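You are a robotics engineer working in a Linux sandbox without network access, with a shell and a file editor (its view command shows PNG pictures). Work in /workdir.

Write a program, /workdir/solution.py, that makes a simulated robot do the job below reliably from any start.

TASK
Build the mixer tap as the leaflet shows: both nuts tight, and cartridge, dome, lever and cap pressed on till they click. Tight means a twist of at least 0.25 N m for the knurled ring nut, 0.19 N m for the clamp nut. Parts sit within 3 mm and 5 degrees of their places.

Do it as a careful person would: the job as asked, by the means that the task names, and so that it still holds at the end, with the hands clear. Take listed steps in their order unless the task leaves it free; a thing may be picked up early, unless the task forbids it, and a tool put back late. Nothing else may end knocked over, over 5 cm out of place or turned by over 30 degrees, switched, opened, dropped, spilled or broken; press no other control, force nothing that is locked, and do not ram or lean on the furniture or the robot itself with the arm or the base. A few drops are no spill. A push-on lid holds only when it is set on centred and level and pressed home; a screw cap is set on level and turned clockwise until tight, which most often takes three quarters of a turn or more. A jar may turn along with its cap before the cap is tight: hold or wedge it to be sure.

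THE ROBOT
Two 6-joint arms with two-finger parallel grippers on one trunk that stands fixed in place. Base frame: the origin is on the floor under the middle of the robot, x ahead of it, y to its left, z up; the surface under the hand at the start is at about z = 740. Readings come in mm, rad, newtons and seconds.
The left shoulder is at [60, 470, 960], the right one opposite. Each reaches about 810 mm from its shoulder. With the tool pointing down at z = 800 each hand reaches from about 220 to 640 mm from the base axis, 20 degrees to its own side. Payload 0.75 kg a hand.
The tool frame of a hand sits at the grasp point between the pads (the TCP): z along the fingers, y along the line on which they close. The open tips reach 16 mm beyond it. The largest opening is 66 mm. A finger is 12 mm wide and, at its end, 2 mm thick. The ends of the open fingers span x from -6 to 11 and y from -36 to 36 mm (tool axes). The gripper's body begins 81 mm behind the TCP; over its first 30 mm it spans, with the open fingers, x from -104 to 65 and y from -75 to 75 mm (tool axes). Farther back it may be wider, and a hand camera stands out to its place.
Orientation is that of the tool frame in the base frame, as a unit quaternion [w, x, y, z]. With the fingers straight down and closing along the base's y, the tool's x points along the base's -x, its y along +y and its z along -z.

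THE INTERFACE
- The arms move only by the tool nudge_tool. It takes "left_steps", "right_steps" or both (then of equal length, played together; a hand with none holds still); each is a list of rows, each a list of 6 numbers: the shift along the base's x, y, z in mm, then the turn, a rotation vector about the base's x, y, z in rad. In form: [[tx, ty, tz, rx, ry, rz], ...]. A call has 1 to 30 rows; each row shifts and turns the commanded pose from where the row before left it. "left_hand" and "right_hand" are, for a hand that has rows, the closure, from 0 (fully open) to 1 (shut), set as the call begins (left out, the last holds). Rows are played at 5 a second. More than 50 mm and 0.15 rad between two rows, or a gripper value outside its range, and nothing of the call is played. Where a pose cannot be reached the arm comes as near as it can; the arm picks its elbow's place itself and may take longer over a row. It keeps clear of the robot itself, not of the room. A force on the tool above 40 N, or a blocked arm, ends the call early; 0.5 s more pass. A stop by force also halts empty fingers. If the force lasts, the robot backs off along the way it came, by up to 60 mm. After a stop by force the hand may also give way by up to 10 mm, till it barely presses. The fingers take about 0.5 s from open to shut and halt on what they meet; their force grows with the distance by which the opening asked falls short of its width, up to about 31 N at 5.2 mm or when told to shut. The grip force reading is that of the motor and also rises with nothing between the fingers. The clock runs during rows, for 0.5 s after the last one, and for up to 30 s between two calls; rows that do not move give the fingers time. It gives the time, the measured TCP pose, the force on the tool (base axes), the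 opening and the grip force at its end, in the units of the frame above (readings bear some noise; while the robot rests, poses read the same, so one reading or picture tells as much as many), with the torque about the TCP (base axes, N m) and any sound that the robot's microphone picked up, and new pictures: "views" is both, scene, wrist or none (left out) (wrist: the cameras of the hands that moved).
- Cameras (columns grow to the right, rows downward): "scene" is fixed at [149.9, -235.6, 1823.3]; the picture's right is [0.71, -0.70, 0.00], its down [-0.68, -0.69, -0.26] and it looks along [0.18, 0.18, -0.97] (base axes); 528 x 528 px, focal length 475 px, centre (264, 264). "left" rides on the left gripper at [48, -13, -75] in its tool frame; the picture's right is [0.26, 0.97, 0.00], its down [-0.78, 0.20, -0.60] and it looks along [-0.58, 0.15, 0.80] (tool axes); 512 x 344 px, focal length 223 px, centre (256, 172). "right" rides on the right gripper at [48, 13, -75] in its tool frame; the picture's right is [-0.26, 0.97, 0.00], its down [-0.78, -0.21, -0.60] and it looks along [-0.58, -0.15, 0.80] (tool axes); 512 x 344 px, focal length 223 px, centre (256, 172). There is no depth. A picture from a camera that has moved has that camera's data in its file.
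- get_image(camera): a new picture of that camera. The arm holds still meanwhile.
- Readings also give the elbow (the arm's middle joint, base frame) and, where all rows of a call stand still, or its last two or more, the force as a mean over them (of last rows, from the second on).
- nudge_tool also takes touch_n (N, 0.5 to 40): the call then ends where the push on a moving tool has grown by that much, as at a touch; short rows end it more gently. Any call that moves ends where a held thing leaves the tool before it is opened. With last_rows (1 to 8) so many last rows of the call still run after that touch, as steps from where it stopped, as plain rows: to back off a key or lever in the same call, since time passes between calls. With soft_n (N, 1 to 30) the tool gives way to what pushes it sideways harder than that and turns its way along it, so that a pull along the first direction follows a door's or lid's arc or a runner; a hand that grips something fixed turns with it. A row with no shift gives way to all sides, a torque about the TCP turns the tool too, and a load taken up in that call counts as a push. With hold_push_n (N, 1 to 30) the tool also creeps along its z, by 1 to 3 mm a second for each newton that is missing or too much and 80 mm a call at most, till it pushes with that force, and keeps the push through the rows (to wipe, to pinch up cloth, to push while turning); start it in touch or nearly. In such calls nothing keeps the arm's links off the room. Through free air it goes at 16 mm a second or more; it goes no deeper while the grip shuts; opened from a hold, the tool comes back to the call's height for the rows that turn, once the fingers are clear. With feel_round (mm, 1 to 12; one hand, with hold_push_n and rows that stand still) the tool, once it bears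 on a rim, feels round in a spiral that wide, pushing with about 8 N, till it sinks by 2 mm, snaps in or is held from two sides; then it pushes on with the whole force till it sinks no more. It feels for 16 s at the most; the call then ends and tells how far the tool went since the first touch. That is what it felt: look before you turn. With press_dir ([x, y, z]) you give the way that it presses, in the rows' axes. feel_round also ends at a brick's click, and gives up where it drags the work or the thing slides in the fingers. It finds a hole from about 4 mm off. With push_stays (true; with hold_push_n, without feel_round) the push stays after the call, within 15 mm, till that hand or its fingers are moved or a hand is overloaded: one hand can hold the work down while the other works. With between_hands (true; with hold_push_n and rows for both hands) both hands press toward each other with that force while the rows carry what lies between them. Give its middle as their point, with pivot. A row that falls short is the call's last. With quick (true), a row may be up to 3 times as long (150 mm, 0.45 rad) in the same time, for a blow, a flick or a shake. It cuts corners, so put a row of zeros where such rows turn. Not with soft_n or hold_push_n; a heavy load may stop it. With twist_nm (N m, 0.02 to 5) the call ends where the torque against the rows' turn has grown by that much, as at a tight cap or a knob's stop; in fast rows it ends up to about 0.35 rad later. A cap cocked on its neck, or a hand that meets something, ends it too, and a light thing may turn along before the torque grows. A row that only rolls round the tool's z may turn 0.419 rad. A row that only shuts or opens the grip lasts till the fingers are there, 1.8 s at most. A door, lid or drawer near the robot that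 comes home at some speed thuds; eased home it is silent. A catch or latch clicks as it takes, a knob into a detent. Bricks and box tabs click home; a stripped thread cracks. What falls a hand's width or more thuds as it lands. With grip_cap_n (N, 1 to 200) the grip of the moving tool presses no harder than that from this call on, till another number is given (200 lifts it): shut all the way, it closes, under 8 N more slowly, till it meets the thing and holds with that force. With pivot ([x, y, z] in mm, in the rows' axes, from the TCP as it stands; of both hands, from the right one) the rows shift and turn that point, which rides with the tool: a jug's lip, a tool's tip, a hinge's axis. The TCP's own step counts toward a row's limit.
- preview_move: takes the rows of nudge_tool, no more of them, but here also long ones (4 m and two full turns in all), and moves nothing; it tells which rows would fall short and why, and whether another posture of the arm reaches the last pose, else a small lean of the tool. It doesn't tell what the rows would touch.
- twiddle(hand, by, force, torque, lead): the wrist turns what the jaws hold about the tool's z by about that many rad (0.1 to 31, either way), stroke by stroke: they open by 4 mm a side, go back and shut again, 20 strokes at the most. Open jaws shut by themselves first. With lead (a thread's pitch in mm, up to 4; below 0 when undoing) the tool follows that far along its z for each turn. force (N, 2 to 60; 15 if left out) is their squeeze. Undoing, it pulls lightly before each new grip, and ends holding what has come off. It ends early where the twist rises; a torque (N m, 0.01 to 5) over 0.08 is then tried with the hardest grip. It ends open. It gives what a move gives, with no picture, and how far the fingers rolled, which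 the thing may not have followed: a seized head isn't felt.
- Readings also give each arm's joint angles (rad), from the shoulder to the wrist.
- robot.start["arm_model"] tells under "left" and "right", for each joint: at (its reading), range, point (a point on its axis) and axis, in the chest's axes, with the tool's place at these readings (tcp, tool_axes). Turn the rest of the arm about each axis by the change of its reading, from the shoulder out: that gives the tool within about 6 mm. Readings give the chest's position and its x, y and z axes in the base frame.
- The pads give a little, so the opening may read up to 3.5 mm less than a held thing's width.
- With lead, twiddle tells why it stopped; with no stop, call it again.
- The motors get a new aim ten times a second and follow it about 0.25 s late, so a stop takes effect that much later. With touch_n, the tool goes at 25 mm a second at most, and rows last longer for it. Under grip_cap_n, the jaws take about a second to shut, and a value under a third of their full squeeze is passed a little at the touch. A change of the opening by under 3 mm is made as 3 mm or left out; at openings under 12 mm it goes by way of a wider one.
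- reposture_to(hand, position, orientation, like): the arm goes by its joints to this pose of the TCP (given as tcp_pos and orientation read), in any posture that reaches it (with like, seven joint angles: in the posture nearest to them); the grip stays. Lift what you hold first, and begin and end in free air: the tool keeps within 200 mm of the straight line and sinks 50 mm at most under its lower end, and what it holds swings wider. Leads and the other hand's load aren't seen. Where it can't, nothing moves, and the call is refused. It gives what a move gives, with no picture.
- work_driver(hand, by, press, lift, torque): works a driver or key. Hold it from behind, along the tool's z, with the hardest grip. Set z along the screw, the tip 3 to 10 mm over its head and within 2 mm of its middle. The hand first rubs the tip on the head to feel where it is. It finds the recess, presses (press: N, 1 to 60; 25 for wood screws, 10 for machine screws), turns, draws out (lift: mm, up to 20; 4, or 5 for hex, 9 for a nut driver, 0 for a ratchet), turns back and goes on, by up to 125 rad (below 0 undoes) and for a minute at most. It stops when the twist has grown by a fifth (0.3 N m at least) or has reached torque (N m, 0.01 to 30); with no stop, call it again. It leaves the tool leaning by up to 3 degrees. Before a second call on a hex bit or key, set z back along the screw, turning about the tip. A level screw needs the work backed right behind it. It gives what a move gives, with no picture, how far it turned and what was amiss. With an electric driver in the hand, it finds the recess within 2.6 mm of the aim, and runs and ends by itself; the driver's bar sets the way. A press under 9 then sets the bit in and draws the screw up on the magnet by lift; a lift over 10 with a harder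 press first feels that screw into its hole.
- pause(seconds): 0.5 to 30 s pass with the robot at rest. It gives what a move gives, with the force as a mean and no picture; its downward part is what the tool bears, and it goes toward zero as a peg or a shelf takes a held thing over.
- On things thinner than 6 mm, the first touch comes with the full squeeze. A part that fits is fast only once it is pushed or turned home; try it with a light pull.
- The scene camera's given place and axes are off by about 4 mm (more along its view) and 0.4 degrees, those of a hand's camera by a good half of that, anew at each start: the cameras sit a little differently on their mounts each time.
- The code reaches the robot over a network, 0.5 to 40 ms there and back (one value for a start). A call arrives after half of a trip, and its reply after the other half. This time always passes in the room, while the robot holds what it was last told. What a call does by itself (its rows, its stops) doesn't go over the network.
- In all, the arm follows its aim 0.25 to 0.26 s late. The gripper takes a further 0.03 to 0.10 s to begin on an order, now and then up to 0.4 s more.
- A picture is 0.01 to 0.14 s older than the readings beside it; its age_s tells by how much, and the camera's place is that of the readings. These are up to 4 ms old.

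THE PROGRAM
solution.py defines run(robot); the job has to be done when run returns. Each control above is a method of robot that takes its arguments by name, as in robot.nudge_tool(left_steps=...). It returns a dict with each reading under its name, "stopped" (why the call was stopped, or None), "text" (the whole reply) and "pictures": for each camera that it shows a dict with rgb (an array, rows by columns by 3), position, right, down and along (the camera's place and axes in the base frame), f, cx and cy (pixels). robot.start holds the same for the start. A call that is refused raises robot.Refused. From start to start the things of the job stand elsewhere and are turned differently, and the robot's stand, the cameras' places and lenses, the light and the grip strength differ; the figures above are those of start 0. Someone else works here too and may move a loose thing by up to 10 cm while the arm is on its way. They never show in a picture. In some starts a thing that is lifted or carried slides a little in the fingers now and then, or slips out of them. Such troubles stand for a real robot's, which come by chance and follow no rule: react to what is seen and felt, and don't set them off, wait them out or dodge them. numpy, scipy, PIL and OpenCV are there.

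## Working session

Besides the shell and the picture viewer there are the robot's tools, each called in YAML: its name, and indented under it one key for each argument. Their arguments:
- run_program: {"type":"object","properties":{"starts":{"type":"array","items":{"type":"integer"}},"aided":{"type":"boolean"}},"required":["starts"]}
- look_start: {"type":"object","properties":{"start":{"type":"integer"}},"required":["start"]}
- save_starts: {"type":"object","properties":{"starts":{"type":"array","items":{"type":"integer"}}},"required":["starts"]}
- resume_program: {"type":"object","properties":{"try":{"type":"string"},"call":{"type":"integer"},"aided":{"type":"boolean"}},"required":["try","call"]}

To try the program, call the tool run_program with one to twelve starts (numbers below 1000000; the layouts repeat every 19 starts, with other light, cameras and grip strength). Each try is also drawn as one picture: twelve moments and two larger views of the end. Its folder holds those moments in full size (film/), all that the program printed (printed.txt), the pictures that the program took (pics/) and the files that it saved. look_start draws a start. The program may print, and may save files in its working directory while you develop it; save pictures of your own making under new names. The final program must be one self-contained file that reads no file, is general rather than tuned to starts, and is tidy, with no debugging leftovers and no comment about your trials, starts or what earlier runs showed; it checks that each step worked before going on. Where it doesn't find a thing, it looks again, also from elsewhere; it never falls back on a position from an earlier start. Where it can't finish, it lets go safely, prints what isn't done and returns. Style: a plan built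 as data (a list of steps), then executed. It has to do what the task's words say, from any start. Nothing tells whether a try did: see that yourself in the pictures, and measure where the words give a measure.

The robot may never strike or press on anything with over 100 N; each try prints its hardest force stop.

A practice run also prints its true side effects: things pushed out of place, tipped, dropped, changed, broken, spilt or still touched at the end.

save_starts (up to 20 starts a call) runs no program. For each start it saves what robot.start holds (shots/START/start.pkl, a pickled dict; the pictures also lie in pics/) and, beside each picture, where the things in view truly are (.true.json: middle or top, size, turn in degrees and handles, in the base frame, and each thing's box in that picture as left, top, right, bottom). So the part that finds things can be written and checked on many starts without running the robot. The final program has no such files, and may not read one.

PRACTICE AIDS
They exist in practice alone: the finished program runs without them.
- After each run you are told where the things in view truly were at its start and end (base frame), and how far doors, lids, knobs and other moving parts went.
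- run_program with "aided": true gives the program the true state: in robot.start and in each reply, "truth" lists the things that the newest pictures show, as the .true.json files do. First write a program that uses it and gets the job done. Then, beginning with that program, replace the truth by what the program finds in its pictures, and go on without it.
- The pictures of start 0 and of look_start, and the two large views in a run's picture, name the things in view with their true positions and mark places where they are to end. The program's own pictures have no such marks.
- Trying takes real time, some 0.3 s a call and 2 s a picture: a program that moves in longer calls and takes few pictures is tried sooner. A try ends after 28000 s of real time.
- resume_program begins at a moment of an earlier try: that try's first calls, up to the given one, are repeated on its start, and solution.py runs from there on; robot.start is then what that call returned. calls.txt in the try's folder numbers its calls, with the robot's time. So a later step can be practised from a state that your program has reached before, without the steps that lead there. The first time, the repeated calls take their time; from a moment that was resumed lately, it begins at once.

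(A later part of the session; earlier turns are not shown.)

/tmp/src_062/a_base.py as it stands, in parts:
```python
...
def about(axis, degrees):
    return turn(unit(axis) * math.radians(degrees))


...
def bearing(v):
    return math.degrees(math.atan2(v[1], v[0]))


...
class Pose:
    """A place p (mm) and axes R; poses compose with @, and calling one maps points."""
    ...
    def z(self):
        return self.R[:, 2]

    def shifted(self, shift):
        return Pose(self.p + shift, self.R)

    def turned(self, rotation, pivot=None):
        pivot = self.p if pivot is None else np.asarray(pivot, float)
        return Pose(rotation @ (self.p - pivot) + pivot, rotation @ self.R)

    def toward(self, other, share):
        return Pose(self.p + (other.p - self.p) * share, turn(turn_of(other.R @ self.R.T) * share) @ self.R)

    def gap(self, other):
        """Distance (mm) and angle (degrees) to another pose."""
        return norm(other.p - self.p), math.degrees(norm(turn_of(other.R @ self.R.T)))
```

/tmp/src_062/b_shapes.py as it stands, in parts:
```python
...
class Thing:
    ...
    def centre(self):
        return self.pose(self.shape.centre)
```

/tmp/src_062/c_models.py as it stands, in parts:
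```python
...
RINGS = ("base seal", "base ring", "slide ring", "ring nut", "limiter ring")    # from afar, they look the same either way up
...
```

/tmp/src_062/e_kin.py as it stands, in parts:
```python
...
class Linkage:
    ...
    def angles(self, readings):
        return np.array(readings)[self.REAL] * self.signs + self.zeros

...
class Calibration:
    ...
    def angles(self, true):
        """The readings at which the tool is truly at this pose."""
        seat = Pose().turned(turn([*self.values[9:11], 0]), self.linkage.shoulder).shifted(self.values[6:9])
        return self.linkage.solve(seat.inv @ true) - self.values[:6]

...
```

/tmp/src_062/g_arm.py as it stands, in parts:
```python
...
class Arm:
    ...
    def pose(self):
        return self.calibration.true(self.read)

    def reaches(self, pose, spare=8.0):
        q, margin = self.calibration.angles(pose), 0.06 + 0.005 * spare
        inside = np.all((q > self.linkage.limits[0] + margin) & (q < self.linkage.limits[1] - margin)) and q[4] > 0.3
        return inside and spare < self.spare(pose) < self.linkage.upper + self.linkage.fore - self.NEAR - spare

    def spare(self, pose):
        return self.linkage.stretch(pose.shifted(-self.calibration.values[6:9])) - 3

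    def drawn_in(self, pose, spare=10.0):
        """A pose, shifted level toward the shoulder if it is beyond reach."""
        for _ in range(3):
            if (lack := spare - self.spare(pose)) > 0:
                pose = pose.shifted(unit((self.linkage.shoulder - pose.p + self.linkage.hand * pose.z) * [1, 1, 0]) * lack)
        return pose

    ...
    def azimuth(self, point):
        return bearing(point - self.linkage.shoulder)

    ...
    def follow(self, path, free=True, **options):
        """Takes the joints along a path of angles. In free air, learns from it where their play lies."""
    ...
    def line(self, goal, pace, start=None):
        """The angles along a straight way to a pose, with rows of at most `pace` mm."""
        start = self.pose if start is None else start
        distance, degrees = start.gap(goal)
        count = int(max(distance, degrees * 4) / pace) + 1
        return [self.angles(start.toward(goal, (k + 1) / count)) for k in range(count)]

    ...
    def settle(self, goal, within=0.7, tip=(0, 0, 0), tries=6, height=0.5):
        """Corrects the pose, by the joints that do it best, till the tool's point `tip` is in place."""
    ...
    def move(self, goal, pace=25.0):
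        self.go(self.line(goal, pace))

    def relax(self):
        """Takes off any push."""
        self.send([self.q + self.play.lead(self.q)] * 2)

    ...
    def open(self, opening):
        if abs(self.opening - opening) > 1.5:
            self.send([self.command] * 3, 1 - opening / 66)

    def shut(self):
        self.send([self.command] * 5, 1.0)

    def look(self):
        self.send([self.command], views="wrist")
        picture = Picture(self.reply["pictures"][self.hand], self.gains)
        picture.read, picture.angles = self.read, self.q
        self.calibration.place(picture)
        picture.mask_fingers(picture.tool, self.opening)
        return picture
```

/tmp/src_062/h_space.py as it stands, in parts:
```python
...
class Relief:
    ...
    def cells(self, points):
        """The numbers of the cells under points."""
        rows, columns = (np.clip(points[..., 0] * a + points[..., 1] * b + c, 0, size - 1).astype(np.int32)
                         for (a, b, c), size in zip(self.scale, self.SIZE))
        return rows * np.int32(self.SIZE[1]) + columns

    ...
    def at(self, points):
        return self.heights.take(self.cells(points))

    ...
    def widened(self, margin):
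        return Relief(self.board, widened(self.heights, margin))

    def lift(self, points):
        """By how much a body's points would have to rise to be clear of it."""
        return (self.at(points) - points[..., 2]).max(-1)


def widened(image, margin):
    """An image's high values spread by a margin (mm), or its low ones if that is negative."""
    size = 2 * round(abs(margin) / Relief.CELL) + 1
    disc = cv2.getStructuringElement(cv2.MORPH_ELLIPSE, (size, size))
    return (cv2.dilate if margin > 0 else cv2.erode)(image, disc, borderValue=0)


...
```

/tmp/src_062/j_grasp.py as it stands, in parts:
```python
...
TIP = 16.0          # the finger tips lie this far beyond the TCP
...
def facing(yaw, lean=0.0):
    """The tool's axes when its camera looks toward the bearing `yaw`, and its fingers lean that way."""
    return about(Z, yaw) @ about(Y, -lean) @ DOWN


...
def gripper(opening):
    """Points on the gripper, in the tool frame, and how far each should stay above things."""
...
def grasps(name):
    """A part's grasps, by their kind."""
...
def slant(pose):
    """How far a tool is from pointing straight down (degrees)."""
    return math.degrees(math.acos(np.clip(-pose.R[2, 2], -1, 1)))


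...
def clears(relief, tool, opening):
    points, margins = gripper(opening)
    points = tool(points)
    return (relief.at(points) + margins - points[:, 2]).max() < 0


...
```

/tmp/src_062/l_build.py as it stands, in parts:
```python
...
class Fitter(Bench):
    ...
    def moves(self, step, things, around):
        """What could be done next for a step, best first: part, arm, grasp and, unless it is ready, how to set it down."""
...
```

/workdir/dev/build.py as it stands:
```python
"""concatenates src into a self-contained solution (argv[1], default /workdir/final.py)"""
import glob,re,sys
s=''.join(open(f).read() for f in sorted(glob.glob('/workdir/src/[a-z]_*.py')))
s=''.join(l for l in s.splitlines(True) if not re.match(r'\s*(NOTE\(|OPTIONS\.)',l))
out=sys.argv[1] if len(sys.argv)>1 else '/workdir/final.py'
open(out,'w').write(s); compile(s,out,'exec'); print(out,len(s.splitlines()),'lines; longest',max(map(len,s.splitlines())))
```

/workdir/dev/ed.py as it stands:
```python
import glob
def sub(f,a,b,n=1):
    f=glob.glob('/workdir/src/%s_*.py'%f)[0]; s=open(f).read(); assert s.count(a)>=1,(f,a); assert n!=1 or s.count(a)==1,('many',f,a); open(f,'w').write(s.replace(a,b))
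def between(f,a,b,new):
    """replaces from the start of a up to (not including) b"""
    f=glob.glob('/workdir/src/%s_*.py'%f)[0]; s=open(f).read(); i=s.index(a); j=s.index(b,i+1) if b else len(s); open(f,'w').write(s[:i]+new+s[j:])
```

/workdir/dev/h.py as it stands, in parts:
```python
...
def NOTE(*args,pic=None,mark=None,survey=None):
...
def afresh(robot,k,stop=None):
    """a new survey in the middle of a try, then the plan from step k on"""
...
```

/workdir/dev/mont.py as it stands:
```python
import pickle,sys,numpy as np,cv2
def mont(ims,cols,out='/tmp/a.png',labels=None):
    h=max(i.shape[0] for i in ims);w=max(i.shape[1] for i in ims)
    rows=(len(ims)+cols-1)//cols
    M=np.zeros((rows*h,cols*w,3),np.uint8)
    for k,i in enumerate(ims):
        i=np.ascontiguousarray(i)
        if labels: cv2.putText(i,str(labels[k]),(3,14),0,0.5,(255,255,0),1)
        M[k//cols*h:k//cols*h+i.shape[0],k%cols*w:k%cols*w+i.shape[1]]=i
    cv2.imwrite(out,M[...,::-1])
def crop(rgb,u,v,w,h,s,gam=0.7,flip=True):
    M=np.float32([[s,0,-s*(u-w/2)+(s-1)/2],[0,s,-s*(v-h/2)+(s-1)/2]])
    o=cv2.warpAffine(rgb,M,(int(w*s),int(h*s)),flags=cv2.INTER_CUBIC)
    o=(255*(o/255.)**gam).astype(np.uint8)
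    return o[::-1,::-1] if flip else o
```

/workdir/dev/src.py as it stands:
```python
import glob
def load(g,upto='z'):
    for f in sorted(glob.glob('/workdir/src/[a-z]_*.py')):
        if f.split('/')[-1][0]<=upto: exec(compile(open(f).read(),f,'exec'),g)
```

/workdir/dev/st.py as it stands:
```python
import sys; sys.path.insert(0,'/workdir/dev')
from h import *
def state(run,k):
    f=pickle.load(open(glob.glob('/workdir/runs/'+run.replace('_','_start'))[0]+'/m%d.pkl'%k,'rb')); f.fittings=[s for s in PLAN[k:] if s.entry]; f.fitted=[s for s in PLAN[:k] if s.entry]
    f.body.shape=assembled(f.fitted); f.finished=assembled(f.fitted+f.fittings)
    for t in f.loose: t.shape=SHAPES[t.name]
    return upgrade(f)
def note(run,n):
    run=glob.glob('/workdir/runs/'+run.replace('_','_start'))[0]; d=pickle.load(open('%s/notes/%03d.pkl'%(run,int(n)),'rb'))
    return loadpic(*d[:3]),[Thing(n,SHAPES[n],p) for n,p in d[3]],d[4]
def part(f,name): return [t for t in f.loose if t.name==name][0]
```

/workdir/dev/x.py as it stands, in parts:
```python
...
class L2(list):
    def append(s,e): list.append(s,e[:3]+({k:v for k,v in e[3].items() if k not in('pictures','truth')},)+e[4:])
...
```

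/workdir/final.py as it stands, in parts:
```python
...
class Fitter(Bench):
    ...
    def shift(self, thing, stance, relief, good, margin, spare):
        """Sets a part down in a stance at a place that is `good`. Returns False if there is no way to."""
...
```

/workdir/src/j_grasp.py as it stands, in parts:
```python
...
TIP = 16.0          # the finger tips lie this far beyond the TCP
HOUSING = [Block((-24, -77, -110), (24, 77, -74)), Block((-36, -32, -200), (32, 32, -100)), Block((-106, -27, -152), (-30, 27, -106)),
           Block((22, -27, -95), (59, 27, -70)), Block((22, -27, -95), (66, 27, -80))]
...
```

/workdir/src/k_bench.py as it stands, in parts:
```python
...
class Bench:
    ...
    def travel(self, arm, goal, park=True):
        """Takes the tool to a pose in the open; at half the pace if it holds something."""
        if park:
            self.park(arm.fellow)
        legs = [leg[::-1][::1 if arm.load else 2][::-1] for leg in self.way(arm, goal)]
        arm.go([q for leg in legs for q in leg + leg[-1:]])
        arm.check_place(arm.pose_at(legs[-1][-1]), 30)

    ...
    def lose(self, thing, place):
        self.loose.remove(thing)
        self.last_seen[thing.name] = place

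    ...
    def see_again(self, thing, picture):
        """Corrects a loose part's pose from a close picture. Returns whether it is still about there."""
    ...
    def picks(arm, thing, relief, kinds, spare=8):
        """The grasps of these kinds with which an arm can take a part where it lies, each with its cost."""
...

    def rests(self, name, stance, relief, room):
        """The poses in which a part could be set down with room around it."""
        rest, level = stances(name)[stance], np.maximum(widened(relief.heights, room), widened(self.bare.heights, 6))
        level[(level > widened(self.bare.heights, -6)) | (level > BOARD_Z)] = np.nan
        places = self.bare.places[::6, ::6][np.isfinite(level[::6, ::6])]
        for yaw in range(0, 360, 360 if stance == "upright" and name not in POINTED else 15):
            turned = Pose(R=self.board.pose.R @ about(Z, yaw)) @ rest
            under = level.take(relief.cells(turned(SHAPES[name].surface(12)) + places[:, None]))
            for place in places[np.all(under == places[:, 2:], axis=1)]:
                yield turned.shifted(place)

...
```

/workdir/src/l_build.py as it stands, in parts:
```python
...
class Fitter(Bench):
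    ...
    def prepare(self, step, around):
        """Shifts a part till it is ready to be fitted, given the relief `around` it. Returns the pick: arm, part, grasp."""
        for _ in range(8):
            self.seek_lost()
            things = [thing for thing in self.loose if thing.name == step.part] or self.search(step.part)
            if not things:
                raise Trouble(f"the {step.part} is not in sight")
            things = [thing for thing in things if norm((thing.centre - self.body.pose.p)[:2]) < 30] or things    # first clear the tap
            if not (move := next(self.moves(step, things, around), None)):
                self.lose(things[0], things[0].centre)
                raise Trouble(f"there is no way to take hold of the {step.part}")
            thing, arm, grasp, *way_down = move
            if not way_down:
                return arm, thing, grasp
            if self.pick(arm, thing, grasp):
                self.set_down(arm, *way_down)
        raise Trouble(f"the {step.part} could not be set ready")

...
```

```bash
cd /workdir; export OMP_NUM_THREADS=1 OPENBLAS_NUM_THREADS=1; grep -n "def steps" -A5 src/*.py; grep -n "def toward" -A5 src/*.py; python3 - <<'E'
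import sys; sys.path.insert(0,'/workdir/dev')
from ed import *
sub('k','''    def rests(self, name, stance, relief, room):''','''    def hooks(self, ring, relief):
        """The poses, each with its arm, in which the shut fingers reach down into a ring's hole; the most upright first."""
        foot = ring.pose(ring.shape.surface(4))[:, 2].min()
        for lean, height, turn_by, arm in itertools.product(range(0, 56, 5), (2.5, 4.5), sorted(range(-60, 61, 10), key=abs), self.arms):
            R = facing(arm.azimuth(ring.centre) + turn_by, lean)
            tool = Pose(np.r_[ring.centre[:2], foot + height + 6 * abs(R[2, 0])] - R[:, 2] * TIP, R)
            if arm.spare(tool) > 3 and clears(relief, tool, 0) and all(arm.reaches(tool.shifted(Z * up), 3) for up in (0, 30)):
                yield arm, tool

    def pulls(self, ring):
        """Ways to pull a ring that lies flat to where it can be taken up: the arm, and the tool's first and last pose."""
        relief, surface = self.relief(ring, 1), ring.pose(ring.shape.surface(6))
        hooks = list(self.hooks(ring, relief))
        for length, yaw in itertools.product((30, 55, 80, 110), range(0, 360, 15)) if hooks else ():
            way = about(Z, yaw) @ X
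            swept = surface + way * np.linspace(10, length, 6)[:, None, None]
            if abs(relief.lift(swept)).max() > 3 or not self.table.take(relief.cells(swept)).all():
                continue
            there = Thing(ring.name, ring.shape, ring.pose.shifted(way * length))
            if any(any(self.picks(arm, there, relief.widened(4), grasps(ring.name), 12)) for arm in self.arms):
                for arm, tool in hooks:
                    path = [tool.shifted(way * k) for k in np.linspace(0, length + ring.shape.solids[0].inner - 6, 6)]
                    if all(clears(relief, pose, 0) and arm.reaches(pose, 3) for pose in path):
                        yield arm, tool, path[-1]

    def pull_out(self, ring):
        """Pulls a ring by its hole out of a place where it cannot be grasped. Returns False if there is no way to."""
        if ring.name not in RINGS or abs(ring.pose.z[2]) < 0.99 or not (pull := next(self.pulls(ring), None)):
            return False
        arm, first, last = pull
        before = ring.pose
        NOTE("pull", arm.hand, ring.name, first.p, last.p, "slant", slant(first), "spare", arm.spare(first))
        self.travel(arm, first.shifted(Z * 30))
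        if self.see_again(ring, arm.look()) and ring.pose.gap(before)[0] < 7:
            first = first.shifted((ring.pose.p - before.p) * [1, 1, 0])
            self.lose(ring, last(Z * TIP))
            arm.shut()
            arm.move(first.shifted(Z * 14), 5)
            arm.settle(first.shifted(Z * 14), 1.0, Z * TIP)
            arm.move(first, 3)
            arm.settle(first, 1.1, Z * TIP, 4, height=0.8)
            NOTE("hooked", arm.pose.p - first.p, arm.force)
            arm.follow(arm.line(last, 4), free=False)
            NOTE("pulled", arm.pose.p - last.p, arm.force)
            arm.relax()
            arm.move(arm.drawn_in(arm.pose.shifted(Z * 30), 3), 5)
            arm.open(66)
        return True

    def rests(self, name, stance, relief, room):''')
sub('l','''            if not (move := next(self.moves(step, things, around), None)):
                self.lose(things[0], things[0].centre)''','''            if not (move := next(self.moves(step, things, around), None)):
                if self.pull_out(things[0]):
                    continue
                self.lose(things[0], things[0].centre)''')
E
cd /tmp/w; cat > r4.py <<'E'
import sys; sys.path.insert(0,'/workdir/dev')
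from st import *
f=state(sys.argv[1],3)
t=part(f,'base ring'); o=part(f,'ring nut')
if t.centre[1]>200: o.pose=t.pose
b=f.body.pose.p
for dx in (112,126,140,150):
    row=[]
    for dy in range(-30,171,20):
        t.pose=Pose(np.r_[(b+[dx,dy,0])[:2],740]); r=f.relief(t,1)
        if r.lift(t.pose(t.shape.surface(4)))>3: row.append('  #  '); continue
        g=''.join(a.hand[0].upper() for a in f.arms if any(f.picks(a,t,r,grasps(t.name),1)))
        if not g:
            p=next(f.pulls(t),None); g='%s%d'%(p[0].hand[0],slant(p[1])) if p else '--'
        row.append('%-5s'%g)
    print(dx,*row,flush=True)
E
time timeout 550 python3 r4.py 036_67
```

```text
src/b_shapes.py:71:def steps(first, last, step):
src/b_shapes.py-72-    return np.linspace(first, last, int(np.max(np.abs(np.subtract(last, first))) / step) + 2)
src/b_shapes.py-73-
src/b_shapes.py-74-
src/b_shapes.py-75-def grid(*axes):
src/b_shapes.py-76-    return np.stack(np.meshgrid(*axes, indexing="ij"), -1).reshape(-1, len(axes))
src/a_base.py:104:    def toward(self, other, share):
src/a_base.py-105-        return Pose(self.p + (other.p - self.p) * share, turn(turn_of(other.R @ self.R.T) * share) @ self.R)
src/a_base.py-106-
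src/a_base.py-107-    def gap(self, other):
src/a_base.py-108-        """Distance (mm) and angle (degrees) to another pose."""
src/a_base.py-109-        return norm(other.p - self.p), math.degrees(norm(turn_of(other.R @ self.R.T)))
112 R     --    --    --    --    --    --    --    --    l34   L    
126 R     R     R     --    --    --    --    --    --    L     L    
140   #     #     #     #     #   --    --    --    --    --    L    
150   #     #     #     #     #     #     #     #     #   --    l39  
real	0m8.347s
user	0m8.185s
sys	0m0.121s
```

```bash
cd /tmp/w; export OMP_NUM_THREADS=1 OPENBLAS_NUM_THREADS=1; cat > r5.py <<'E'
import sys; sys.path.insert(0,'/workdir/dev')
from st import *
f=state('036_67',3)
t=part(f,'base ring'); o=part(f,'ring nut'); o.pose=t.pose
print(np.degrees(f.arms[0].linkage.limits))
def lack(relief,tool,op):
    points,m=gripper(op); P=tool(points); v=relief.at(P)+m-P[:,2]; k=v.argmax(); return '%5.1f@%s'%(v[k],np.round(points[k]).astype(int))
for dx,dy in ((112,110),(126,71)):
  t.pose=Pose(np.r_[(f.body.pose.p+[dx,dy,0])[:2],740]); r=f.relief(t,1)
  for arm,turn_by in ((f.arms[0],0),(f.arms[0],-20),(f.arms[1],0),(f.arms[1],30)):
    print(dx,dy,arm.hand,turn_by,np.degrees(arm.calibration.values[:6]))
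    for lean in (35,40,45,50):
        R=facing(arm.azimuth(t.centre)+turn_by,lean); tool=Pose(np.r_[t.centre[:2],740+4.5+6*abs(R[2,0])]-R[:,2]*TIP,R)
        print('  ',lean,'spare %.1f'%arm.spare(tool),arm.reaches(tool,3),np.degrees(arm.calibration.angles(tool)),lack(r,tool,0))
E
python3 r5.py; sed -n 1,90p /workdir/src/e_kin.py
```

```text
[[-175.   -92.8   -9.2 -175.  -105.  -175. ]
 [ 175.    81.2  166.8  175.   126.   175. ]]
112 110 left 0 [ 0.6  0.1  0.1 -0.  -1.4  3.9]
   35 spare 8.2 False [-39.9  82.4  22.1  -0.8  41.8  -2.8]  -5.5@[ 6  0 16]
   40 spare 22.4 False [-39.9  78.1  33.2  -1.2  30.   -2.4]  -4.3@[ 66  27 -80]
   45 spare 35.0 True [-39.9  75.7  40.8  -1.9  19.8  -1.7]   5.2@[ 66   0 -80]
   50 spare 46.1 False [-39.9  74.5  46.4  -4.   10.5   0.5]  16.0@[ 59  14 -70]
112 110 left -20 [ 0.6  0.1  0.1 -0.  -1.4  3.9]
   35 spare -1.2 False [-35.9  88.9   8.8 -18.1  52.4  28.3]  -5.5@[ 6  0 16]
   40 spare 11.6 False [-35.3  82.   25.1 -26.3  39.9  37.1]  -4.3@[ 66 -14 -80]
   45 spare 22.9 False [-34.7  79.2  33.6 -37.5  32.   48.4]  -1.5@[ 59 -14 -82]
   50 spare 32.7 False [-34.1  77.7  39.5 -53.2  26.7  64.1]  16.0@[ 59 -27 -70]
112 110 right 0 [ 0.8  0.2  0.2 -0.7 -0.7  0. ]
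   35 spare -0.3 False [41.2 88.  10.6  0.3 46.9  0.9]  -5.5@[ 6  0 16]
   40 spare 13.8 False [41.2 81.1 26.9  0.  32.6  1.2]  28.6@[  32   -6 -157]
   45 spare 26.5 False [41.3 78.1 35.7 -0.5 21.7  1.7]  50.6@[  32   -6 -143]
   50 spare 37.6 False [41.3 76.5 42.  -1.8 12.1  3.1]  62.3@[  32  -19 -143]
112 110 right 30 [ 0.8  0.2  0.2 -0.7 -0.7  0. ]
   35 spare -19.2 False [ 35.5  93.2   0.   23.5  59.6 -42. ]  -5.5@[ 6  0 16]
   40 spare -7.8 False [ 34.7  94.3   0.   28.3  55.3 -45.7]  -1.3@[ 59  27 -70]
   45 spare 2.3 False [ 33.9  88.1  15.   37.9  45.1 -56.1]   7.2@[ 59  27 -70]
   50 spare 10.9 False [ 33.2  84.9  24.4  49.9  38.7 -68.4]  15.8@[ 59  27 -70]
126 71 left 0 [ 0.6  0.1  0.1 -0.  -1.4  3.9]
   35 spare -27.6 False [-41.5  93.1   0.2  -0.6  53.   -3.1]  -5.5@[ 6  0 16]
   40 spare -13.4 False [-41.5  94.2   0.2  -0.7  46.9  -3. ]  -5.5@[ 6  0 16]
   45 spare -0.6 False [-41.5  90.6  10.1  -1.   35.7  -2.7]  -5.5@[ 6  0 16]
   50 spare 10.5 False [-41.5  85.   24.2  -1.7  22.1  -2. ]   1.8@[ 59 -27 -70]
126 71 left -20 [ 0.6  0.1  0.1 -0.  -1.4  3.9]
   35 spare -36.9 False [-37.7  93.1   0.2 -16.9  56.7  26.2]  -5.5@[ 6  0 16]
   40 spare -24.1 False [-37.2  94.1   0.2 -20.8  51.6  29.3]  -5.5@[ 6  0 16]
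   45 spare -12.6 False [-36.6  95.4   0.2 -25.6  46.6  33.3]  -5.5@[ 6  0 16]
   50 spare -2.7 False [-36.1  95.    3.7 -32.5  40.3  39.9]   1.8@[ 59 -27 -70]
126 71 right 0 [ 0.8  0.2  0.2 -0.7 -0.7  0. ]
   35 spare 14.2 False [38.1 79.9 27.2  0.2 38.5  1. ]  17.6@[  32   19 -157]
   40 spare 28.4 True [38.1 76.3 36.8 -0.1 27.4  1.3]  82.0@[ 66  14 -95]
   45 spare 41.0 True [38.2 74.3 43.8 -0.8 17.5  2. ] 108.4@[ 66  14 -95]
   50 spare 52.1 False [38.2 73.2 49.1 -3.1  8.3  4.3] 119.1@[ 66  14 -95]
126 71 right 30 [ 0.8  0.2  0.2 -0.7 -0.7  0. ]
   35 spare -4.7 False [ 32.2  93.3   0.   23.5  59.6 -42.2]  -5.5@[ 6  0 16]
   40 spare 6.7 False [ 31.4  84.4  20.3  32.7  46.4 -52.6]  59.5@[  24   77 -110]
   45 spare 16.7 False [ 30.6  81.3  29.1  43.3  39.6 -63.4]  76.6@[ 24  77 -98]
   50 spare 25.3 False [ 29.9  79.9  35.   55.8  35.5 -75.9]  59.8@[ 12  77 -98]


# ---------------------------------------------------------------- kinematics

class Linkage:
    """An arm as its motors see it. Angles: azimuth, upper arm from upright, elbow, forearm roll, wrist pitch, roll."""

    REAL = [0, 1, 3, 4, 5, 6]

    def __init__(self, model, chest):
        points, axes = np.array(model["point"]), np.array(model["axis"])
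        self.shoulder = points[1] + chest
        self.upper, self.fore, self.hand = (norm(b - a) for a, b in
                                            ((points[1], points[3]), (points[3], points[5]), (points[5], model["tcp"])))
        mirror = np.sign(axes[0, 2])
        self.signs = np.array([mirror, 1, 1, mirror, 1, mirror])
        crank = math.radians(angle(Z, points[3] - points[1])) - model["at"][1]
        self.zeros = np.array([0, crank, -crank, 0, 0, 0])
        self.limits = np.sort([self.angles(side) for side in np.array(model["range"]).T], axis=0)

    def angles(self, readings):
        return np.array(readings)[self.REAL] * self.signs + self.zeros

    def chain(self, q):
        """Each joint's axis and a point on it, and the tool's pose."""
        R, p, axes, points = np.eye(3), self.shoulder, [], []
        for axis, value, length in zip((Z, Y, Y, Z, Y, Z), q, (0, self.upper, self.fore, 0, self.hand, 0)):
            axes.append(R @ axis)
            points.append(p)
            R = R @ turn(axis * value)
            p = p + R[:, 2] * length
        return np.array(axes), np.array(points), Pose(p, R)

    def stretch(self, pose):
        """How far the wrist is from the shoulder, short of the arm's full length (mm, below 0 out of reach)."""
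        return self.upper + self.fore - norm(pose.p - self.hand * pose.z - self.shoulder)

    def solve(self, pose):
        """The angles for a pose, with the elbow up and the wrist not flipped."""
        x, y, z = pose.p - self.hand * pose.z - self.shoulder
        d = min(math.hypot(x, y, z), self.upper + self.fore - 1e-3)
        azimuth, lean = math.atan2(y, x), math.atan2(math.hypot(x, y), z)
        at_shoulder, at_wrist = (math.acos(np.clip((a * a + d * d - b * b) / (2 * a * d), -1, 1))
                                 for a, b in ((self.upper, self.fore), (self.fore, self.upper)))
        M = (turn(Z * azimuth) @ turn(Y * (lean + at_wrist))).T @ pose.R
        return np.array([azimuth, lean - at_shoulder, at_shoulder + at_wrist, math.atan2(M[1, 2], M[0, 2]),
                         math.acos(np.clip(M[2, 2], -1, 1)), math.atan2(M[2, 1], -M[2, 0])])

    def jacobian(self, q):
        axes, points, tool = self.chain(q)
        return np.c_[np.cross(axes, tool.p - points), axes].T


class Calibration:
    """How the true arm differs from its readings: joint zeros, the seat of its base, the seat of its camera."""

    SPREAD = np.r_[np.radians([0.8, 0.6, 0.7, 2.5, 2, 2.8]), 12, 12, 3, np.radians([0.5] * 2), 2.5, 2.5, 4, np.radians([0.2] * 3)]

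    def __init__(self, linkage):
        self.linkage = linkage
        self.values = np.zeros(len(self.SPREAD))

    def correction(self, q):
        """Takes what is read at the angles q to where it truly is."""
        axes, points, _ = self.linkage.chain(q)
        fix = Pose()
        for axis, point, zero in zip(axes[::-1], points[::-1], self.values[5::-1]):
            fix = fix.turned(turn(axis * zero), point)
        return fix.turned(turn([*self.values[9:11], 0]), self.linkage.shoulder).shifted(self.values[6:9])

    def true(self, read):
        return self.correction(self.linkage.solve(read)) @ read

    def angles(self, true):
        """The readings at which the tool is truly at this pose."""
        seat = Pose().turned(turn([*self.values[9:11], 0]), self.linkage.shoulder).shifted(self.values[6:9])
        return self.linkage.solve(seat.inv @ true) - self.values[:6]

    def place(self, picture):
        """Puts a hand camera's picture where it was truly taken."""
        fix = self.correction(picture.angles)
        picture.camera = fix @ picture.given @ Pose(self.values[11:14], turn(self.values[14:]))
        picture.tool = fix @ picture.read

    def slopes(self, picture, points, pull):
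        """How the points' pixels follow each value."""
        axes, pivots, _ = self.linkage.chain(picture.angles + self.values[:6])
        camera = picture.camera
        joints = [(pull * np.cross(axis, points - pivot)).sum(1) for axis, pivot in zip(axes, pivots)]
        arm = np.c_[np.transpose(joints), pull, np.cross(points - self.linkage.shoulder, pull)[:, :2]]
```

```bash
cd /workdir; export OMP_NUM_THREADS=1 OPENBLAS_NUM_THREADS=1; python3 - <<'E'
import sys; sys.path.insert(0,'/workdir/dev')
from ed import *
between('k','    def hooks(self, ring, relief):','    def rests(self','''    def touches(self, ring, relief):
        """The poses, each with its arm, in which the shut fingers bear on a ring's near wall; the surest first."""
        top = ring.pose(ring.shape.surface(4))[:, 2].max()
        for inset, lean, turn_by, arm in itertools.product((6, 2, -2), range(20, 61, 3), sorted(range(-60, 61, 10), key=abs), self.arms):
            yaw = arm.azimuth(ring.centre) + turn_by
            depth = max(0, inset) / math.tan(math.radians(lean + 14))      # the fingers' underside tapers by 14 degrees
            corner = np.r_[ring.centre[:2], top - depth] + about(Z, yaw) @ X * (inset - ring.shape.solids[0].inner)
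            tool = Pose(corner - facing(yaw, lean) @ [6, 0, TIP], facing(yaw, lean))
            if arm.spare(tool) > 8 and clears(relief, tool, 0) and all(arm.reaches(tool.shifted(Z * up), -3) for up in (0, 30)):
                yield arm, tool

    def drags(self, ring):
        """Ways to drag a ring that lies flat to where it can be taken up: the arm, the tool's first pose, and the shift."""
        relief, surface = self.relief(ring, 1), ring.pose(ring.shape.surface(6))
        touches = list(self.touches(ring, relief))
        for length, yaw in itertools.product((30, 55, 80, 110), range(0, 360, 10)) if touches else ():
            shifts = about(Z, yaw) @ X * np.linspace(10, length, 6)[:, None]
            swept, there = surface + shifts[:, None], Thing(ring.name, ring.shape, ring.pose.shifted(shifts[-1]))
            if (abs(relief.lift(swept)).max() < 3 and self.table.take(relief.cells(swept)).all()
                    and any(any(self.picks(arm, there, relief.widened(4), grasps(ring.name), 12)) for arm in self.arms)):
                for arm, tool in touches:
                    if all(clears(relief, pose, 0) and arm.reaches(pose, -3) for pose in map(tool.shifted, shifts)):
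                        yield arm, tool, shifts[-1]

    def drag_out(self, ring):
        """Drags a ring, with the finger tips, out of a place where it cannot be grasped. Returns False if there is no way to."""
        if ring.name not in RINGS or abs(ring.pose.z[2]) < 0.99 or not (drag := next(self.drags(ring), None)):
            return False
        (arm, tool, shift), before = drag, ring.pose
        NOTE("drag", arm.hand, ring.name, tool.p, shift, "slant", slant(tool), "spare", arm.spare(tool), np.degrees(arm.angles(tool)))
        self.travel(arm, tool.shifted(Z * 30))
        if self.see_again(ring, arm.look()) and ring.pose.gap(before)[0] < 7:
            tool = tool.shifted((ring.pose.p - before.p) * [1, 1, 0])
            self.lose(ring, ring.centre + shift)
            arm.shut()
            arm.move(tool.shifted(Z * 8), 5)
            arm.settle(tool.shifted(Z * 8), 1.0, Z * TIP, height=0.3)
            NOTE("over", arm.pose.p - tool.p, arm.force)
            arm.follow(arm.line(tool.shifted(Z * -4), 3), free=False)
            NOTE("touch", arm.pose.p - tool.p, arm.force)
            arm.follow(arm.line(tool.shifted(shift - Z * 4), 4, tool.shifted(Z * -4)), free=False)
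            NOTE("dragged", arm.pose.p - tool.p - shift, arm.force)
            arm.relax()
            arm.move(arm.drawn_in(arm.pose.shifted(Z * 30), 3), 5)
            arm.open(66)
        return True

''')
sub('l','self.pull_out(','self.drag_out(')
E
cd /tmp/w; sed -i "s/p=next(f.pulls(t),None); g='%s%d'%(p\[0\].hand\[0\],slant(p\[1\])) if p else '--'/p=next(f.drags(t),None); g='%s%d,%d,%d'%(p[0].hand[0],slant(p[1]),norm((p[1]([6,0,16])-t.centre)[:2])+.5,norm(p[2])+.5) if p else '-%d-'%len(list(f.touches(t,r)))/; s/%-5s/%-10s/; s/'  #  '/'  #       '/" r4.py; time timeout 550 python3 r4.py 036_67
```

```text
112 R          r25,17,30  r31,21,55  -5-        -0-        l40,25,110 l40,17,80  l34,17,80  l31,17,55  l25,17,30  L         
126 R          R          R          -24-       -11-       -3-        l40,25,80  l40,17,55  l34,17,30  L          L         
140   #          #          #          #          #        -12-       -4-        l40,25,80  l37,17,55  l34,17,30  L         
150   #          #          #          #          #          #          #          #          #        l37,17,30  l31,17,30 
real	0m17.788s
user	0m17.721s
sys	0m0.065s
```

```bash
cd /tmp/w; export OMP_NUM_THREADS=1 OPENBLAS_NUM_THREADS=1; cat > r5.py <<'E'
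import sys; sys.path.insert(0,'/workdir/dev')
from st import *
f=state('036_67',3)
t=part(f,'base ring'); o=part(f,'ring nut'); o.pose=t.pose
def lack(relief,tool,op):
    points,m=gripper(op); P=tool(points); v=relief.at(P)+m-P[:,2]; k=v.argmax(); return '%5.1f@%s'%(v[k],np.round(points[k]).astype(int))
for dx,dy in ((126,71),(112,50)):
  t.pose=Pose(np.r_[(f.body.pose.p+[dx,dy,0])[:2],740]); r=f.relief(t,1)
  print([(a.hand[0],round(slant(p)),round(bearing(p.z)-a.azimuth(t.centre))) for a,p in f.touches(t,r)])
  for arm,turn_by in ((f.arms[0],0),(f.arms[0],-10)):
    for lean in (44,47,50,53):
        yaw=arm.azimuth(t.centre)+turn_by; R=facing(yaw,lean); tool=Pose(np.r_[t.centre[:2],752]+about(Z,yaw)@X*-24.7-R@[6,0,TIP],R)
        print('  ',lean,'spare %.1f'%arm.spare(tool),arm.reaches(tool,-3),np.degrees(arm.calibration.angles(tool)),lack(r,tool,0))
for dx in (106,112,120,126,134):
  row=[]
  for dy in range(-90,191,20):
    t.pose=Pose(np.r_[(f.body.pose.p+[dx,dy,0])[:2],740]); r=f.relief(t,1)
    row.append('#' if r.lift(t.pose(t.shape.surface(4)))>3 else str(sum(any(any(f.picks(a,t,r.widened(w) if w else r,grasps(t.name),s)) for a in f.arms) for w,s in ((0,1),(2,5),(4,12)))))
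  print(dx,*row)
E
python3 r5.py
```

```text
[('l', 47, 0), ('l', 50, -10), ('l', 50, 10)]
   44 spare 17.9 False [-41.5  79.8  30.1  -1.3  27.3  -2.3] -11.3@[ 12 -13 -14]
   47 spare 25.3 True [-41.5  78.2  35.1  -1.8  21.   -1.8]  -8.7@[ 66  27 -95]
   50 spare 32.1 False [-41.5  77.1  39.1  -2.7  15.1  -1. ]  -2.2@[ 66  27 -95]
   53 spare 38.3 False [-41.5  76.4  42.5  -4.7   9.4   1. ]   4.3@[ 66  27 -95]
   44 spare 14.2 False [-38.6  81.2  27.3 -19.5  31.   22.9] -13.0@[ 6  0 16]
   47 spare 21.4 False [-38.4  79.4  32.6 -25.7  25.2  29.3]  -8.7@[ 66  14 -95]
   50 spare 28.0 True [-38.2  78.2  36.8 -34.9  20.3  38.5]  -2.2@[ 66  14 -95]
   53 spare 33.9 False [-38.   77.5  40.2 -48.8  16.5  52.4]   4.3@[ 66  14 -95]
[]
   44 spare 14.3 False [-43.4  81.1  27.4  -1.3  28.8  -2.4]  -2.8@[ 13 -22 -24]
   47 spare 21.7 False [-43.4  79.3  32.8  -1.7  22.2  -1.9]   1.5@[ 13 -17 -19]
   50 spare 28.5 False [-43.4  78.1  37.1  -2.5  16.2  -1.1]   3.1@[ 13 -17 -19]
   53 spare 34.7 False [-43.4  77.3  40.6  -4.2  10.4   0.5]   4.8@[ 13 -17 -19]
   44 spare 10.6 False [-40.5  82.6  24.3 -18.6  32.5  21.9]  -8.6@[ 11 -11  -9]
   47 spare 17.8 False [-40.3  80.6  30.1 -24.5  26.4  27.9]  -5.5@[11 -8 -4]
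   50 spare 24.4 False [-40.1  79.3  34.5 -33.   21.3  36.5]  -4.6@[11 -8 -4]
   53 spare 30.4 False [-40.   78.4  38.1 -46.   17.2  49.4]  -0.4@[ 59 -27 -70]
106 # # # # # # # # # # # # # # #
112 3 3 3 3 0 0 0 0 0 0 0 0 0 2 3
120 3 3 3 2 1 0 0 0 0 0 0 0 1 3 3
126 3 3 3 2 1 1 0 0 0 0 0 0 2 3 3
134 # # # 3 0 0 0 0 0 0 0 0 0 2 3
```

```bash
cd /workdir; export OMP_NUM_THREADS=1 OPENBLAS_NUM_THREADS=1; python3 - <<'E'
import sys; sys.path.insert(0,'/workdir/dev')
from ed import *
between('k','    def touches(self, ring, relief):','    def rests(self','''    def touches(self, ring, relief):
        """The poses, each with its arm, in which the shut fingers bear on a ring's near wall; the surest first."""
        top = ring.pose(ring.shape.surface(4))[:, 2].max()
        for inset, lean, turn_by, arm in itertools.product((6, 2, -2), range(20, 57, 2), sorted(range(-60, 61, 5), key=abs), self.arms):
            yaw = arm.azimuth(ring.centre) + turn_by
            depth = max(0, inset) / math.tan(math.radians(lean + 14))      # the fingers' underside tapers by 14 degrees
            corner = np.r_[ring.centre[:2], top - depth] + about(Z, yaw) @ X * (inset - ring.shape.solids[0].inner)
            tool = Pose(corner - facing(yaw, lean) @ CORNER, facing(yaw, lean))
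            if arm.spare(tool) > 8 and clears(relief, tool, 0) and arm.reaches(tool, -3) and arm.reaches(tool.shifted(Z * 30), -3):
                yield arm, tool

    def drags(self, ring):
        """Ways to drag a ring that lies flat to where it can be taken up: the arm, and the tool's first and last pose."""
        relief, surface = self.relief(ring, 1), ring.pose(ring.shape.surface(6))
        touches, roomy = list(self.touches(ring, relief)), relief.widened(4)
        for length, yaw in itertools.product(range(30, 151, 20), range(0, 360, 5)) if touches else ():
            shifts = about(Z, yaw) @ X * np.linspace(10, length, 6)[:, None]
            swept, there = surface + shifts[:, None], Thing(ring.name, ring.shape, ring.pose.shifted(shifts[-1]))
            if (abs(relief.lift(swept)).max() < 3 and self.table.take(relief.cells(swept)).all()
                    and any(any(self.picks(arm, there, roomy, grasps(ring.name), 12)) for arm in self.arms)):
                for (arm, first), righting in itertools.product(touches, (0, 8, 16)):
                    last = first.turned(about(first.R[:, 1], righting), first(CORNER)).shifted(shifts[-1])
                    poses = (first.toward(last, share) for share in np.linspace(1, 0, 8))
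                    if all(arm.reaches(pose, -3) and clears(relief, pose, 0) for pose in poses):
                        yield arm, first, last

    def drag_out(self, ring):
        """Drags a ring, with the finger tips, out of a place where it cannot be grasped. Returns False if there is no way to."""
        if ring.name not in RINGS or abs(ring.pose.z[2]) < 0.99 or not (drag := next(self.drags(ring), None)):
            return False
        (arm, first, last), before = drag, ring.pose
        NOTE("drag", arm.hand, ring.name, first.p, last.p, "slant", slant(first), slant(last), "spare", arm.spare(first), np.degrees(arm.angles(first)))
        self.travel(arm, first.shifted(Z * 30))
        if self.see_again(ring, arm.look()) and ring.pose.gap(before)[0] < 7:
            first = first.shifted((ring.pose.p - before.p) * [1, 1, 0])
            self.lose(ring, last(CORNER))
            arm.shut()
            arm.move(first.shifted(Z * 8), 5)
            arm.settle(first.shifted(Z * 8), 1.0, CORNER, height=0.3)
            NOTE("over", arm.pose.p - first.p, arm.force)
            first, last = first.shifted(Z * -4), last.shifted(Z * -4)      # the soft arm turns this into a light push
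            arm.follow(arm.line(first, 3), free=False)
            NOTE("touch", arm.pose.p - first.p, arm.force)
            arm.follow(arm.line(last, 4, first), free=False)
            NOTE("dragged", arm.pose.p - last.p, arm.force)
            arm.relax()
            arm.move(arm.drawn_in(arm.pose.shifted(Z * 30), 3), 5)
            arm.open(66)
        return True

''')
sub('j','''HOUSING = [''','''CORNER = np.array([6, 0, TIP])     # of the shut finger tips, the lowest point when they lean
HOUSING = [''')
E
cd /tmp/w; sed -i "s/norm(p\[2\])+.5/norm(p[2].p-p[1].p)+.5/" r4.py; time timeout 550 python3 r4.py 036_67; tail -32 /workdir/runs/062_start238/calls.txt | head -3
```

```text
112 R          r25,17,30  r37,17,45  r31,25,68  r43,25,86  l45,17,108 l39,17,89  l33,17,50  l29,17,50  l27,17,30  L         
126 R          R          R          r27,21,65  r45,21,86  l47,25,87  l45,17,67  l39,17,50  l33,17,30  L          L         
140   #          #          #          #          #        -27-       l45,25,89  l43,17,69  l37,17,50  l33,17,30  L         
150   #          #          #          #          #          #          #          #          #        l37,17,30  l31,17,30 
158 383.2 s nudge_tool
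159 395.4 s nudge_tool
160 396.3 s nudge_tool
real	0m34.584s
user	0m34.437s
sys	0m0.093s
```

```bash
cd /workdir; cat > solution.py <<'E'
import sys; sys.path.insert(0,'/workdir/dev')
import h
def run(robot):
    if robot.start['clock'] > 1300:
        robot.nudge_tool(right_steps=[[15, 40, 10, 0, 0, 0]] * 4 + [[0] * 6] * 3)
        robot.get_image(camera="scene")
    else:
        h.afresh(robot, 3, 4)
E
```

```text
(no output)
```

resume_program:
  try: "062_start238"
  call: 189

```text
start 238: the program ran to its end; ended at 738 s after 114 calls; force stops 0; side effects: none; picture: runs/063_start238/film.png
truly, at the start (base frame, mm): base seal middle [416.0, 26.0, 765.0], turned -90.0 degrees; base ring middle [577.0, 38.0, 760.0], turned 89.0 degrees; slide ring middle [416.0, 111.0, 766.0], turned -90.0 degrees; swivel spout middle [528.0, -300.0, 787.0], turned 0.0 degrees; slide ring middle [516.0, 111.0, 766.0], turned -90.0 degrees; limiter ring middle [382.0, -70.0, 760.0], turned -131.0 degrees; knurled ring nut middle [432.0, 247.0, 760.0], turned -146.0 degrees; tap cartridge middle [380.0, -161.0, 774.0], turned -54.0 degrees; clamp nut middle [555.0, 187.0, 766.0], turned 47.0 degrees; dome cover middle [461.0, -289.0, 772.0], turned -90.0 degrees; mixer lever middle [398.0, -333.0, 769.0], turned 0.0 degrees; lever cap middle [458.0, -407.0, 761.0], turned -111.0 degrees; tap body middle [491.0, -99.0, 820.0], turned -90.0 degrees; fudge box middle [496.0, -512.0, 749.0], turned -3.0 degrees; tap parts board middle [466.0, -99.0, 760.0], turned -90.0 degrees; brown mailer left inner wall middle [408.0, -583.0, 741.0], turned to 0.0 degrees (shut 90.0, open 0.0)
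truly, at the end (base frame, mm): base ring middle [491.0, -99.0, 781.0], turned -31.0 degrees; slide ring middle [416.0, 111.0, 766.0], turned -90.0 degrees; swivel spout middle [528.0, -300.0, 787.0], turned 0.0 degrees; slide ring middle [516.0, 111.0, 766.0], turned -90.0 degrees; limiter ring middle [382.0, -70.0, 760.0], turned -131.0 degrees; knurled ring nut middle [432.0, 247.0, 759.0], turned -146.0 degrees; tap cartridge middle [390.0, -191.0, 790.0], turned -111.0 degrees; clamp nut middle [555.0, 187.0, 766.0], turned 47.0 degrees; dome cover middle [461.0, -289.0, 772.0], turned -90.0 degrees; mixer lever middle [398.0, -333.0, 769.0], turned 0.0 degrees; lever cap middle [458.0, -407.0, 761.0], turned -111.0 degrees; tap body middle [491.0, -99.0, 820.0], turned -90.0 degrees; tap parts board middle [466.0, -99.0, 760.0], turned -90.0 degrees; leaflet middle [747.0, -191.0, 873.0], turned -95.0 degrees; cup divider middle [493.0, 534.0, 806.0], turned -90.0 degrees; fudge box middle [496.0, -512.0, 749.0], turned -3.0 degrees
truly, parts that move: brown mailer left inner wall turns from 90 (shut) to 0 (open) degrees: 0 at the start, 0 to 0 on the way, 0 at the end; brown mailer left front ear turns from 90 (shut) to 0 (open) degrees: -0 at the start, -0 to -0 on the way, -0 at the end; brown mailer left wall top turns from 90 (shut) to 0 (open) degrees: 0 at the start, 0 to 0 on the way, 0 at the end; brown mailer left outer wall turns from 90 (shut) to 0 (open) degrees: -0 at the start, -0 to -0 on the way, -0 at the end
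stopped as asked
clock 737 cpu 67 calls 114 rss 350
```

resume_program:
  try: "062_start236"
  call: 674

```text
start 236: the program ran to its end; ended at 1378 s after 2 calls; force stops 0; side effects: none; picture: runs/064_start236/film.png
truly, at the start (base frame, mm): base seal middle [416.0, 26.0, 765.0], turned -90.0 degrees; base ring middle [516.0, 26.0, 762.0], turned -90.0 degrees; slide ring middle [416.0, 111.0, 766.0], turned -90.0 degrees; swivel spout middle [528.0, -300.0, 787.0], turned 0.0 degrees; slide ring middle [516.0, 111.0, 766.0], turned -90.0 degrees; limiter ring middle [346.0, -141.0, 752.0], turned 100.0 degrees; knurled ring nut middle [376.0, 220.0, 762.0], turned 76.0 degrees; tap cartridge middle [387.0, -66.0, 774.0], turned 124.0 degrees; clamp nut middle [531.0, 252.0, 762.0], turned 48.0 degrees; dome cover middle [461.0, -289.0, 772.0], turned -90.0 degrees; mixer lever middle [398.0, -333.0, 769.0], turned 0.0 degrees; lever cap middle [461.0, -420.0, 761.0], turned -13.0 degrees; tap body middle [491.0, -99.0, 820.0], turned -90.0 degrees; tap parts board middle [466.0, -99.0, 760.0], turned -90.0 degrees
truly, at the end (base frame, mm): base seal middle [492.0, -99.0, 772.0], turned -158.0 degrees; base ring middle [491.0, -99.0, 781.0], turned -30.0 degrees; slide ring middle [492.0, -99.0, 853.0], turned 123.0 degrees; swivel spout middle [406.0, -98.0, 825.0], turned -91.0 degrees; slide ring middle [492.0, -99.0, 790.0], turned 125.0 degrees; limiter ring middle [491.0, -99.0, 897.0], turned -20.0 degrees; knurled ring nut middle [491.0, -99.0, 863.0], turned 113.0 degrees; tap cartridge middle [491.0, -99.0, 888.0], turned -41.0 degrees; dome cover middle [491.0, -99.0, 886.0], turned -91.0 degrees;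 mixer lever middle [447.0, -99.0, 921.0], turned -90.0 degrees; lever cap middle [491.0, -99.0, 935.0], turned 62.0 degrees; cup divider middle [493.0, 534.0, 806.0], turned -90.0 degrees; tap body middle [491.0, -99.0, 820.0], turned -90.0 degrees; tap parts board middle [466.0, -99.0, 760.0], turned -90.0 degrees; fudge box middle [496.0, -512.0, 749.0], turned -3.0 degrees
truly, parts that move: brown mailer left inner wall turns from 90 (shut) to 0 (open) degrees: 0 at the start, 0 to 0 on the way, 0 at the end; brown mailer left front ear turns from 90 (shut) to 0 (open) degrees: -0 at the start, -0 to -0 on the way, -0 at the end; brown mailer left wall top turns from 90 (shut) to 0 (open) degrees: 0 at the start, 0 to 0 on the way, 0 at the end; brown mailer left outer wall turns from 90 (shut) to 0 (open) degrees: -0 at the start, -0 to -0 on the way, -0 at the end
```

```bash
cd /workdir; export OMP_NUM_THREADS=1 OPENBLAS_NUM_THREADS=1; python3 dev/build.py /workdir/solution.py; cut -c1-210 runs/063_start238/log.txt | head -50; grep -n "drag_out" runs/063_start238/trace.txt | cut -c1-230
```

```text
/workdir/solution.py 2439 lines; longest 140
0.0 board 0.75 [463.3 -101.8 756.0] -0.66 
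519.5 calibrated left 10 0.76 [-0.7 0.1 0.0 -0.0 -1.3 3.3] [-0.3 3.3 0.9] [488.1 -102.0 756.0] 
570.5 calibrated right 11 0.71 [-0.4 0.0 0.1 -0.8 -0.6 0.4] [-8.6 2.2 0.2] [488.2 -102.4 756.0] 
570.5 found #1 slide ring [515.9 107.5 766.5] t0 0.81; slide ring [415.8 108.7 766.5] t0 0.81; clamp nut [555.6 183.1 768.9] t0 0.72; limiter ring [379.8 -71.8 760.2] t0 0.76; cartridge [386.3 -193.0 780.0] t0 
570.5 STEP fit the base ring (3) cpu 53 calls 44
570.5 drag left base ring [592.1 -10.8 767.4] [593.7 77.7 768.2] slant 46.00 38.00 spare 24.51 [-41.6 78.2 34.6 0.5 22.4 -3.9] 
611.0 see base ring 0.68 [-0.1 -0.2 0.1] [-0.0 -0.0 -0.0] #2 
616.6 over [-0.4 -0.3 6.1] [-7.5 6.9 4.1] 
618.2 touch [2.5 -1.2 3.6] [1.9 -1.2 3.7] 
623.5 dragged [-0.1 -2.9 2.7] [7.2 -5.3 -3.5] 
644.7 searched base ring False (([606.9 56.4 745.4] 0.01)) #3 base ring [606.9 56.4 745.4] t0 0.78
644.7 pick left base ring (0 35 0) [606.9 56.4 745.4] tilt 0.01 slant 34.99 
652.7 see base ring 0.70 [-0.5 -0.1 0.1] [-0.0 -0.0 -0.0] #4 
659.9 at [1.6 1.2 1.7] [-4.4 4.8 2.1] 
663.4 set down base ring [301.9 33.0 740.0] tilt 0.00 slant 35.00 
673.0 load base ring 57.50 0.65 [-0.8 -0.1 -0.9] [-0.2 -1.6 1.1] #5 
676.9 down [1.5 -3.3 0.6] [-3.9 6.1 6.5] 
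681.9 see base ring 0.73 [0.3 -0.3 0.0] [-0.0 -0.0 0.0] #6 
681.9 pick right base ring (0 5 0) [303.4 28.3 745.5] tilt 0.01 slant 4.99 
693.0 see base ring 0.54 [-0.5 -0.6 -0.0] [0.0 -0.0 -0.0] #7 
700.0 at [0.5 0.0 0.3] [-4.6 -11.4 3.8] 
709.0 load base ring 57.50 0.56 [0.5 0.5 -1.4] [0.3 0.3 -0.3] #8 
709.0 body 0.84 plate 46.49 [0.0 0.2 -0.0] -0.79 #9 
712.5 over right (0 5 0) 5.52 [-0.6 -0.0 133.4 -0.3 -0.0] 
714.0 lower [1.2 0.9 124.9 0.1 -0.1] [1.2 0.3 3.2] 
715.6 lower [2.1 0.5 115.9 0.1 -0.1] [1.6 1.3 3.1] 
717.1 lower [0.4 0.7 105.5 0.0 -0.0] [-2.9 -2.8 1.7] 
718.7 lower [0.4 0.6 100.0 0.0 -0.3] [0.5 -0.2 9.7] 
722.5 early wiggle [0.3 0.7 93.1 0.0 -0.3] [3.1 3.2 2.0] 
724.0 lower [0.3 0.6 84.2 0.1 -0.1] [0.1 -0.2 5.0] 
725.5 lower [0.3 0.3 75.1 0.3 -0.3] [1.5 1.9 3.1] 
727.2 lower [0.1 0.5 64.0 0.1 -0.0] [-10.1 -8.0 1.5] 
728.7 lower [0.4 0.5 55.8 -0.1 0.1] [-0.5 -0.4 4.6] 
730.3 lower [0.5 0.5 46.6 0.1 0.0] [0.4 0.5 5.1] 
731.4 lower [0.2 0.5 43.2 0.1 0.0] [-0.4 1.3 4.0] 
737.9 STOP (4)
46:611.0 l look<drag_out<prepare n1 [591.6 -8.2 798.4] sp28  lead [0.1 -0.3 -1.0 -0.2 -0.6 0.4] off [-0.6 -0.3 1.3] F[-10.5 9.2 3.3] w66 
47:613.0 l shut<drag_out<prepare n5 [592.4 -8.8 798.1] sp27  lead [0.1 -0.6 -0.6 0.1 -0.5 -0.1] off [-0.6 -0.3 1.3] F[-5.1 4.2 3.0] w0 
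49:615.7 l follow<settle<drag_out n2 [593.4 -10.8 774.6] sp23 miss [1.1 0.3 -0.0] dq [-0.0 0.2 -0.3 0.8 0.1 -0.9] lead [-0.1 -1.0 0.2 -0.8 -0.6 0.8] off [-0.1 -0.3 0.8] F[-3.2 3.4 2.0] w0 
50:616.6 l follow<settle<drag_out n2 [591.6 -11.3 773.5] sp23 miss [-0.7 -0.1 -0.7] dq [0.0 0.0 0.0 -0.6 0.2 0.6] lead [-0.1 -1.0 0.2 0.2 -0.7 -0.3] off [-0.1 -0.4 0.7] F[-7.5 6.9 4.1] w0 
51:618.2 l follow<drag_out<prepare n5 [594.6 -12.2 767.0] sp23 miss [2.5 -1.2 3.6] dq [0.1 0.1 -0.6 -0.1 -0.1 0.2] lead [-0.1 -0.8 0.9 0.3 -0.8 -0.5] off [-0.1 -0.3 0.8] F[1.9 -1.2 3.7] w0 
52:623.5 l follow<drag_out<prepare n24 [593.7 74.8 767.0] sp59 miss [-0.1 -2.9 2.7] dq [-0.2 -0.2 -0.0 -0.6 -0.4 0.6] lead [0.3 -1.9 0.2 0.2 -0.1 -0.3] off [-0.1 -0.3 0.8] F[7.2 -5.3 -3.5] w0 
53:624.5 l relax<drag_out<prepare n2 [594.6 75.3 767.9] sp59  lead [0.0 -1.3 -0.1 -0.8 -0.5 0.4] off [-0.1 -0.3 0.8] F[1.5 -2.2 -0.2] w0 
55:628.1 l open<drag_out<prepare n3 [594.7 77.4 791.9] sp60  lead [-0.1 -2.6 0.3 -0.2 -0.5 0.1] off [0.0 -0.3 0.8] F[13.0 -9.1 -4.8] w66 
```

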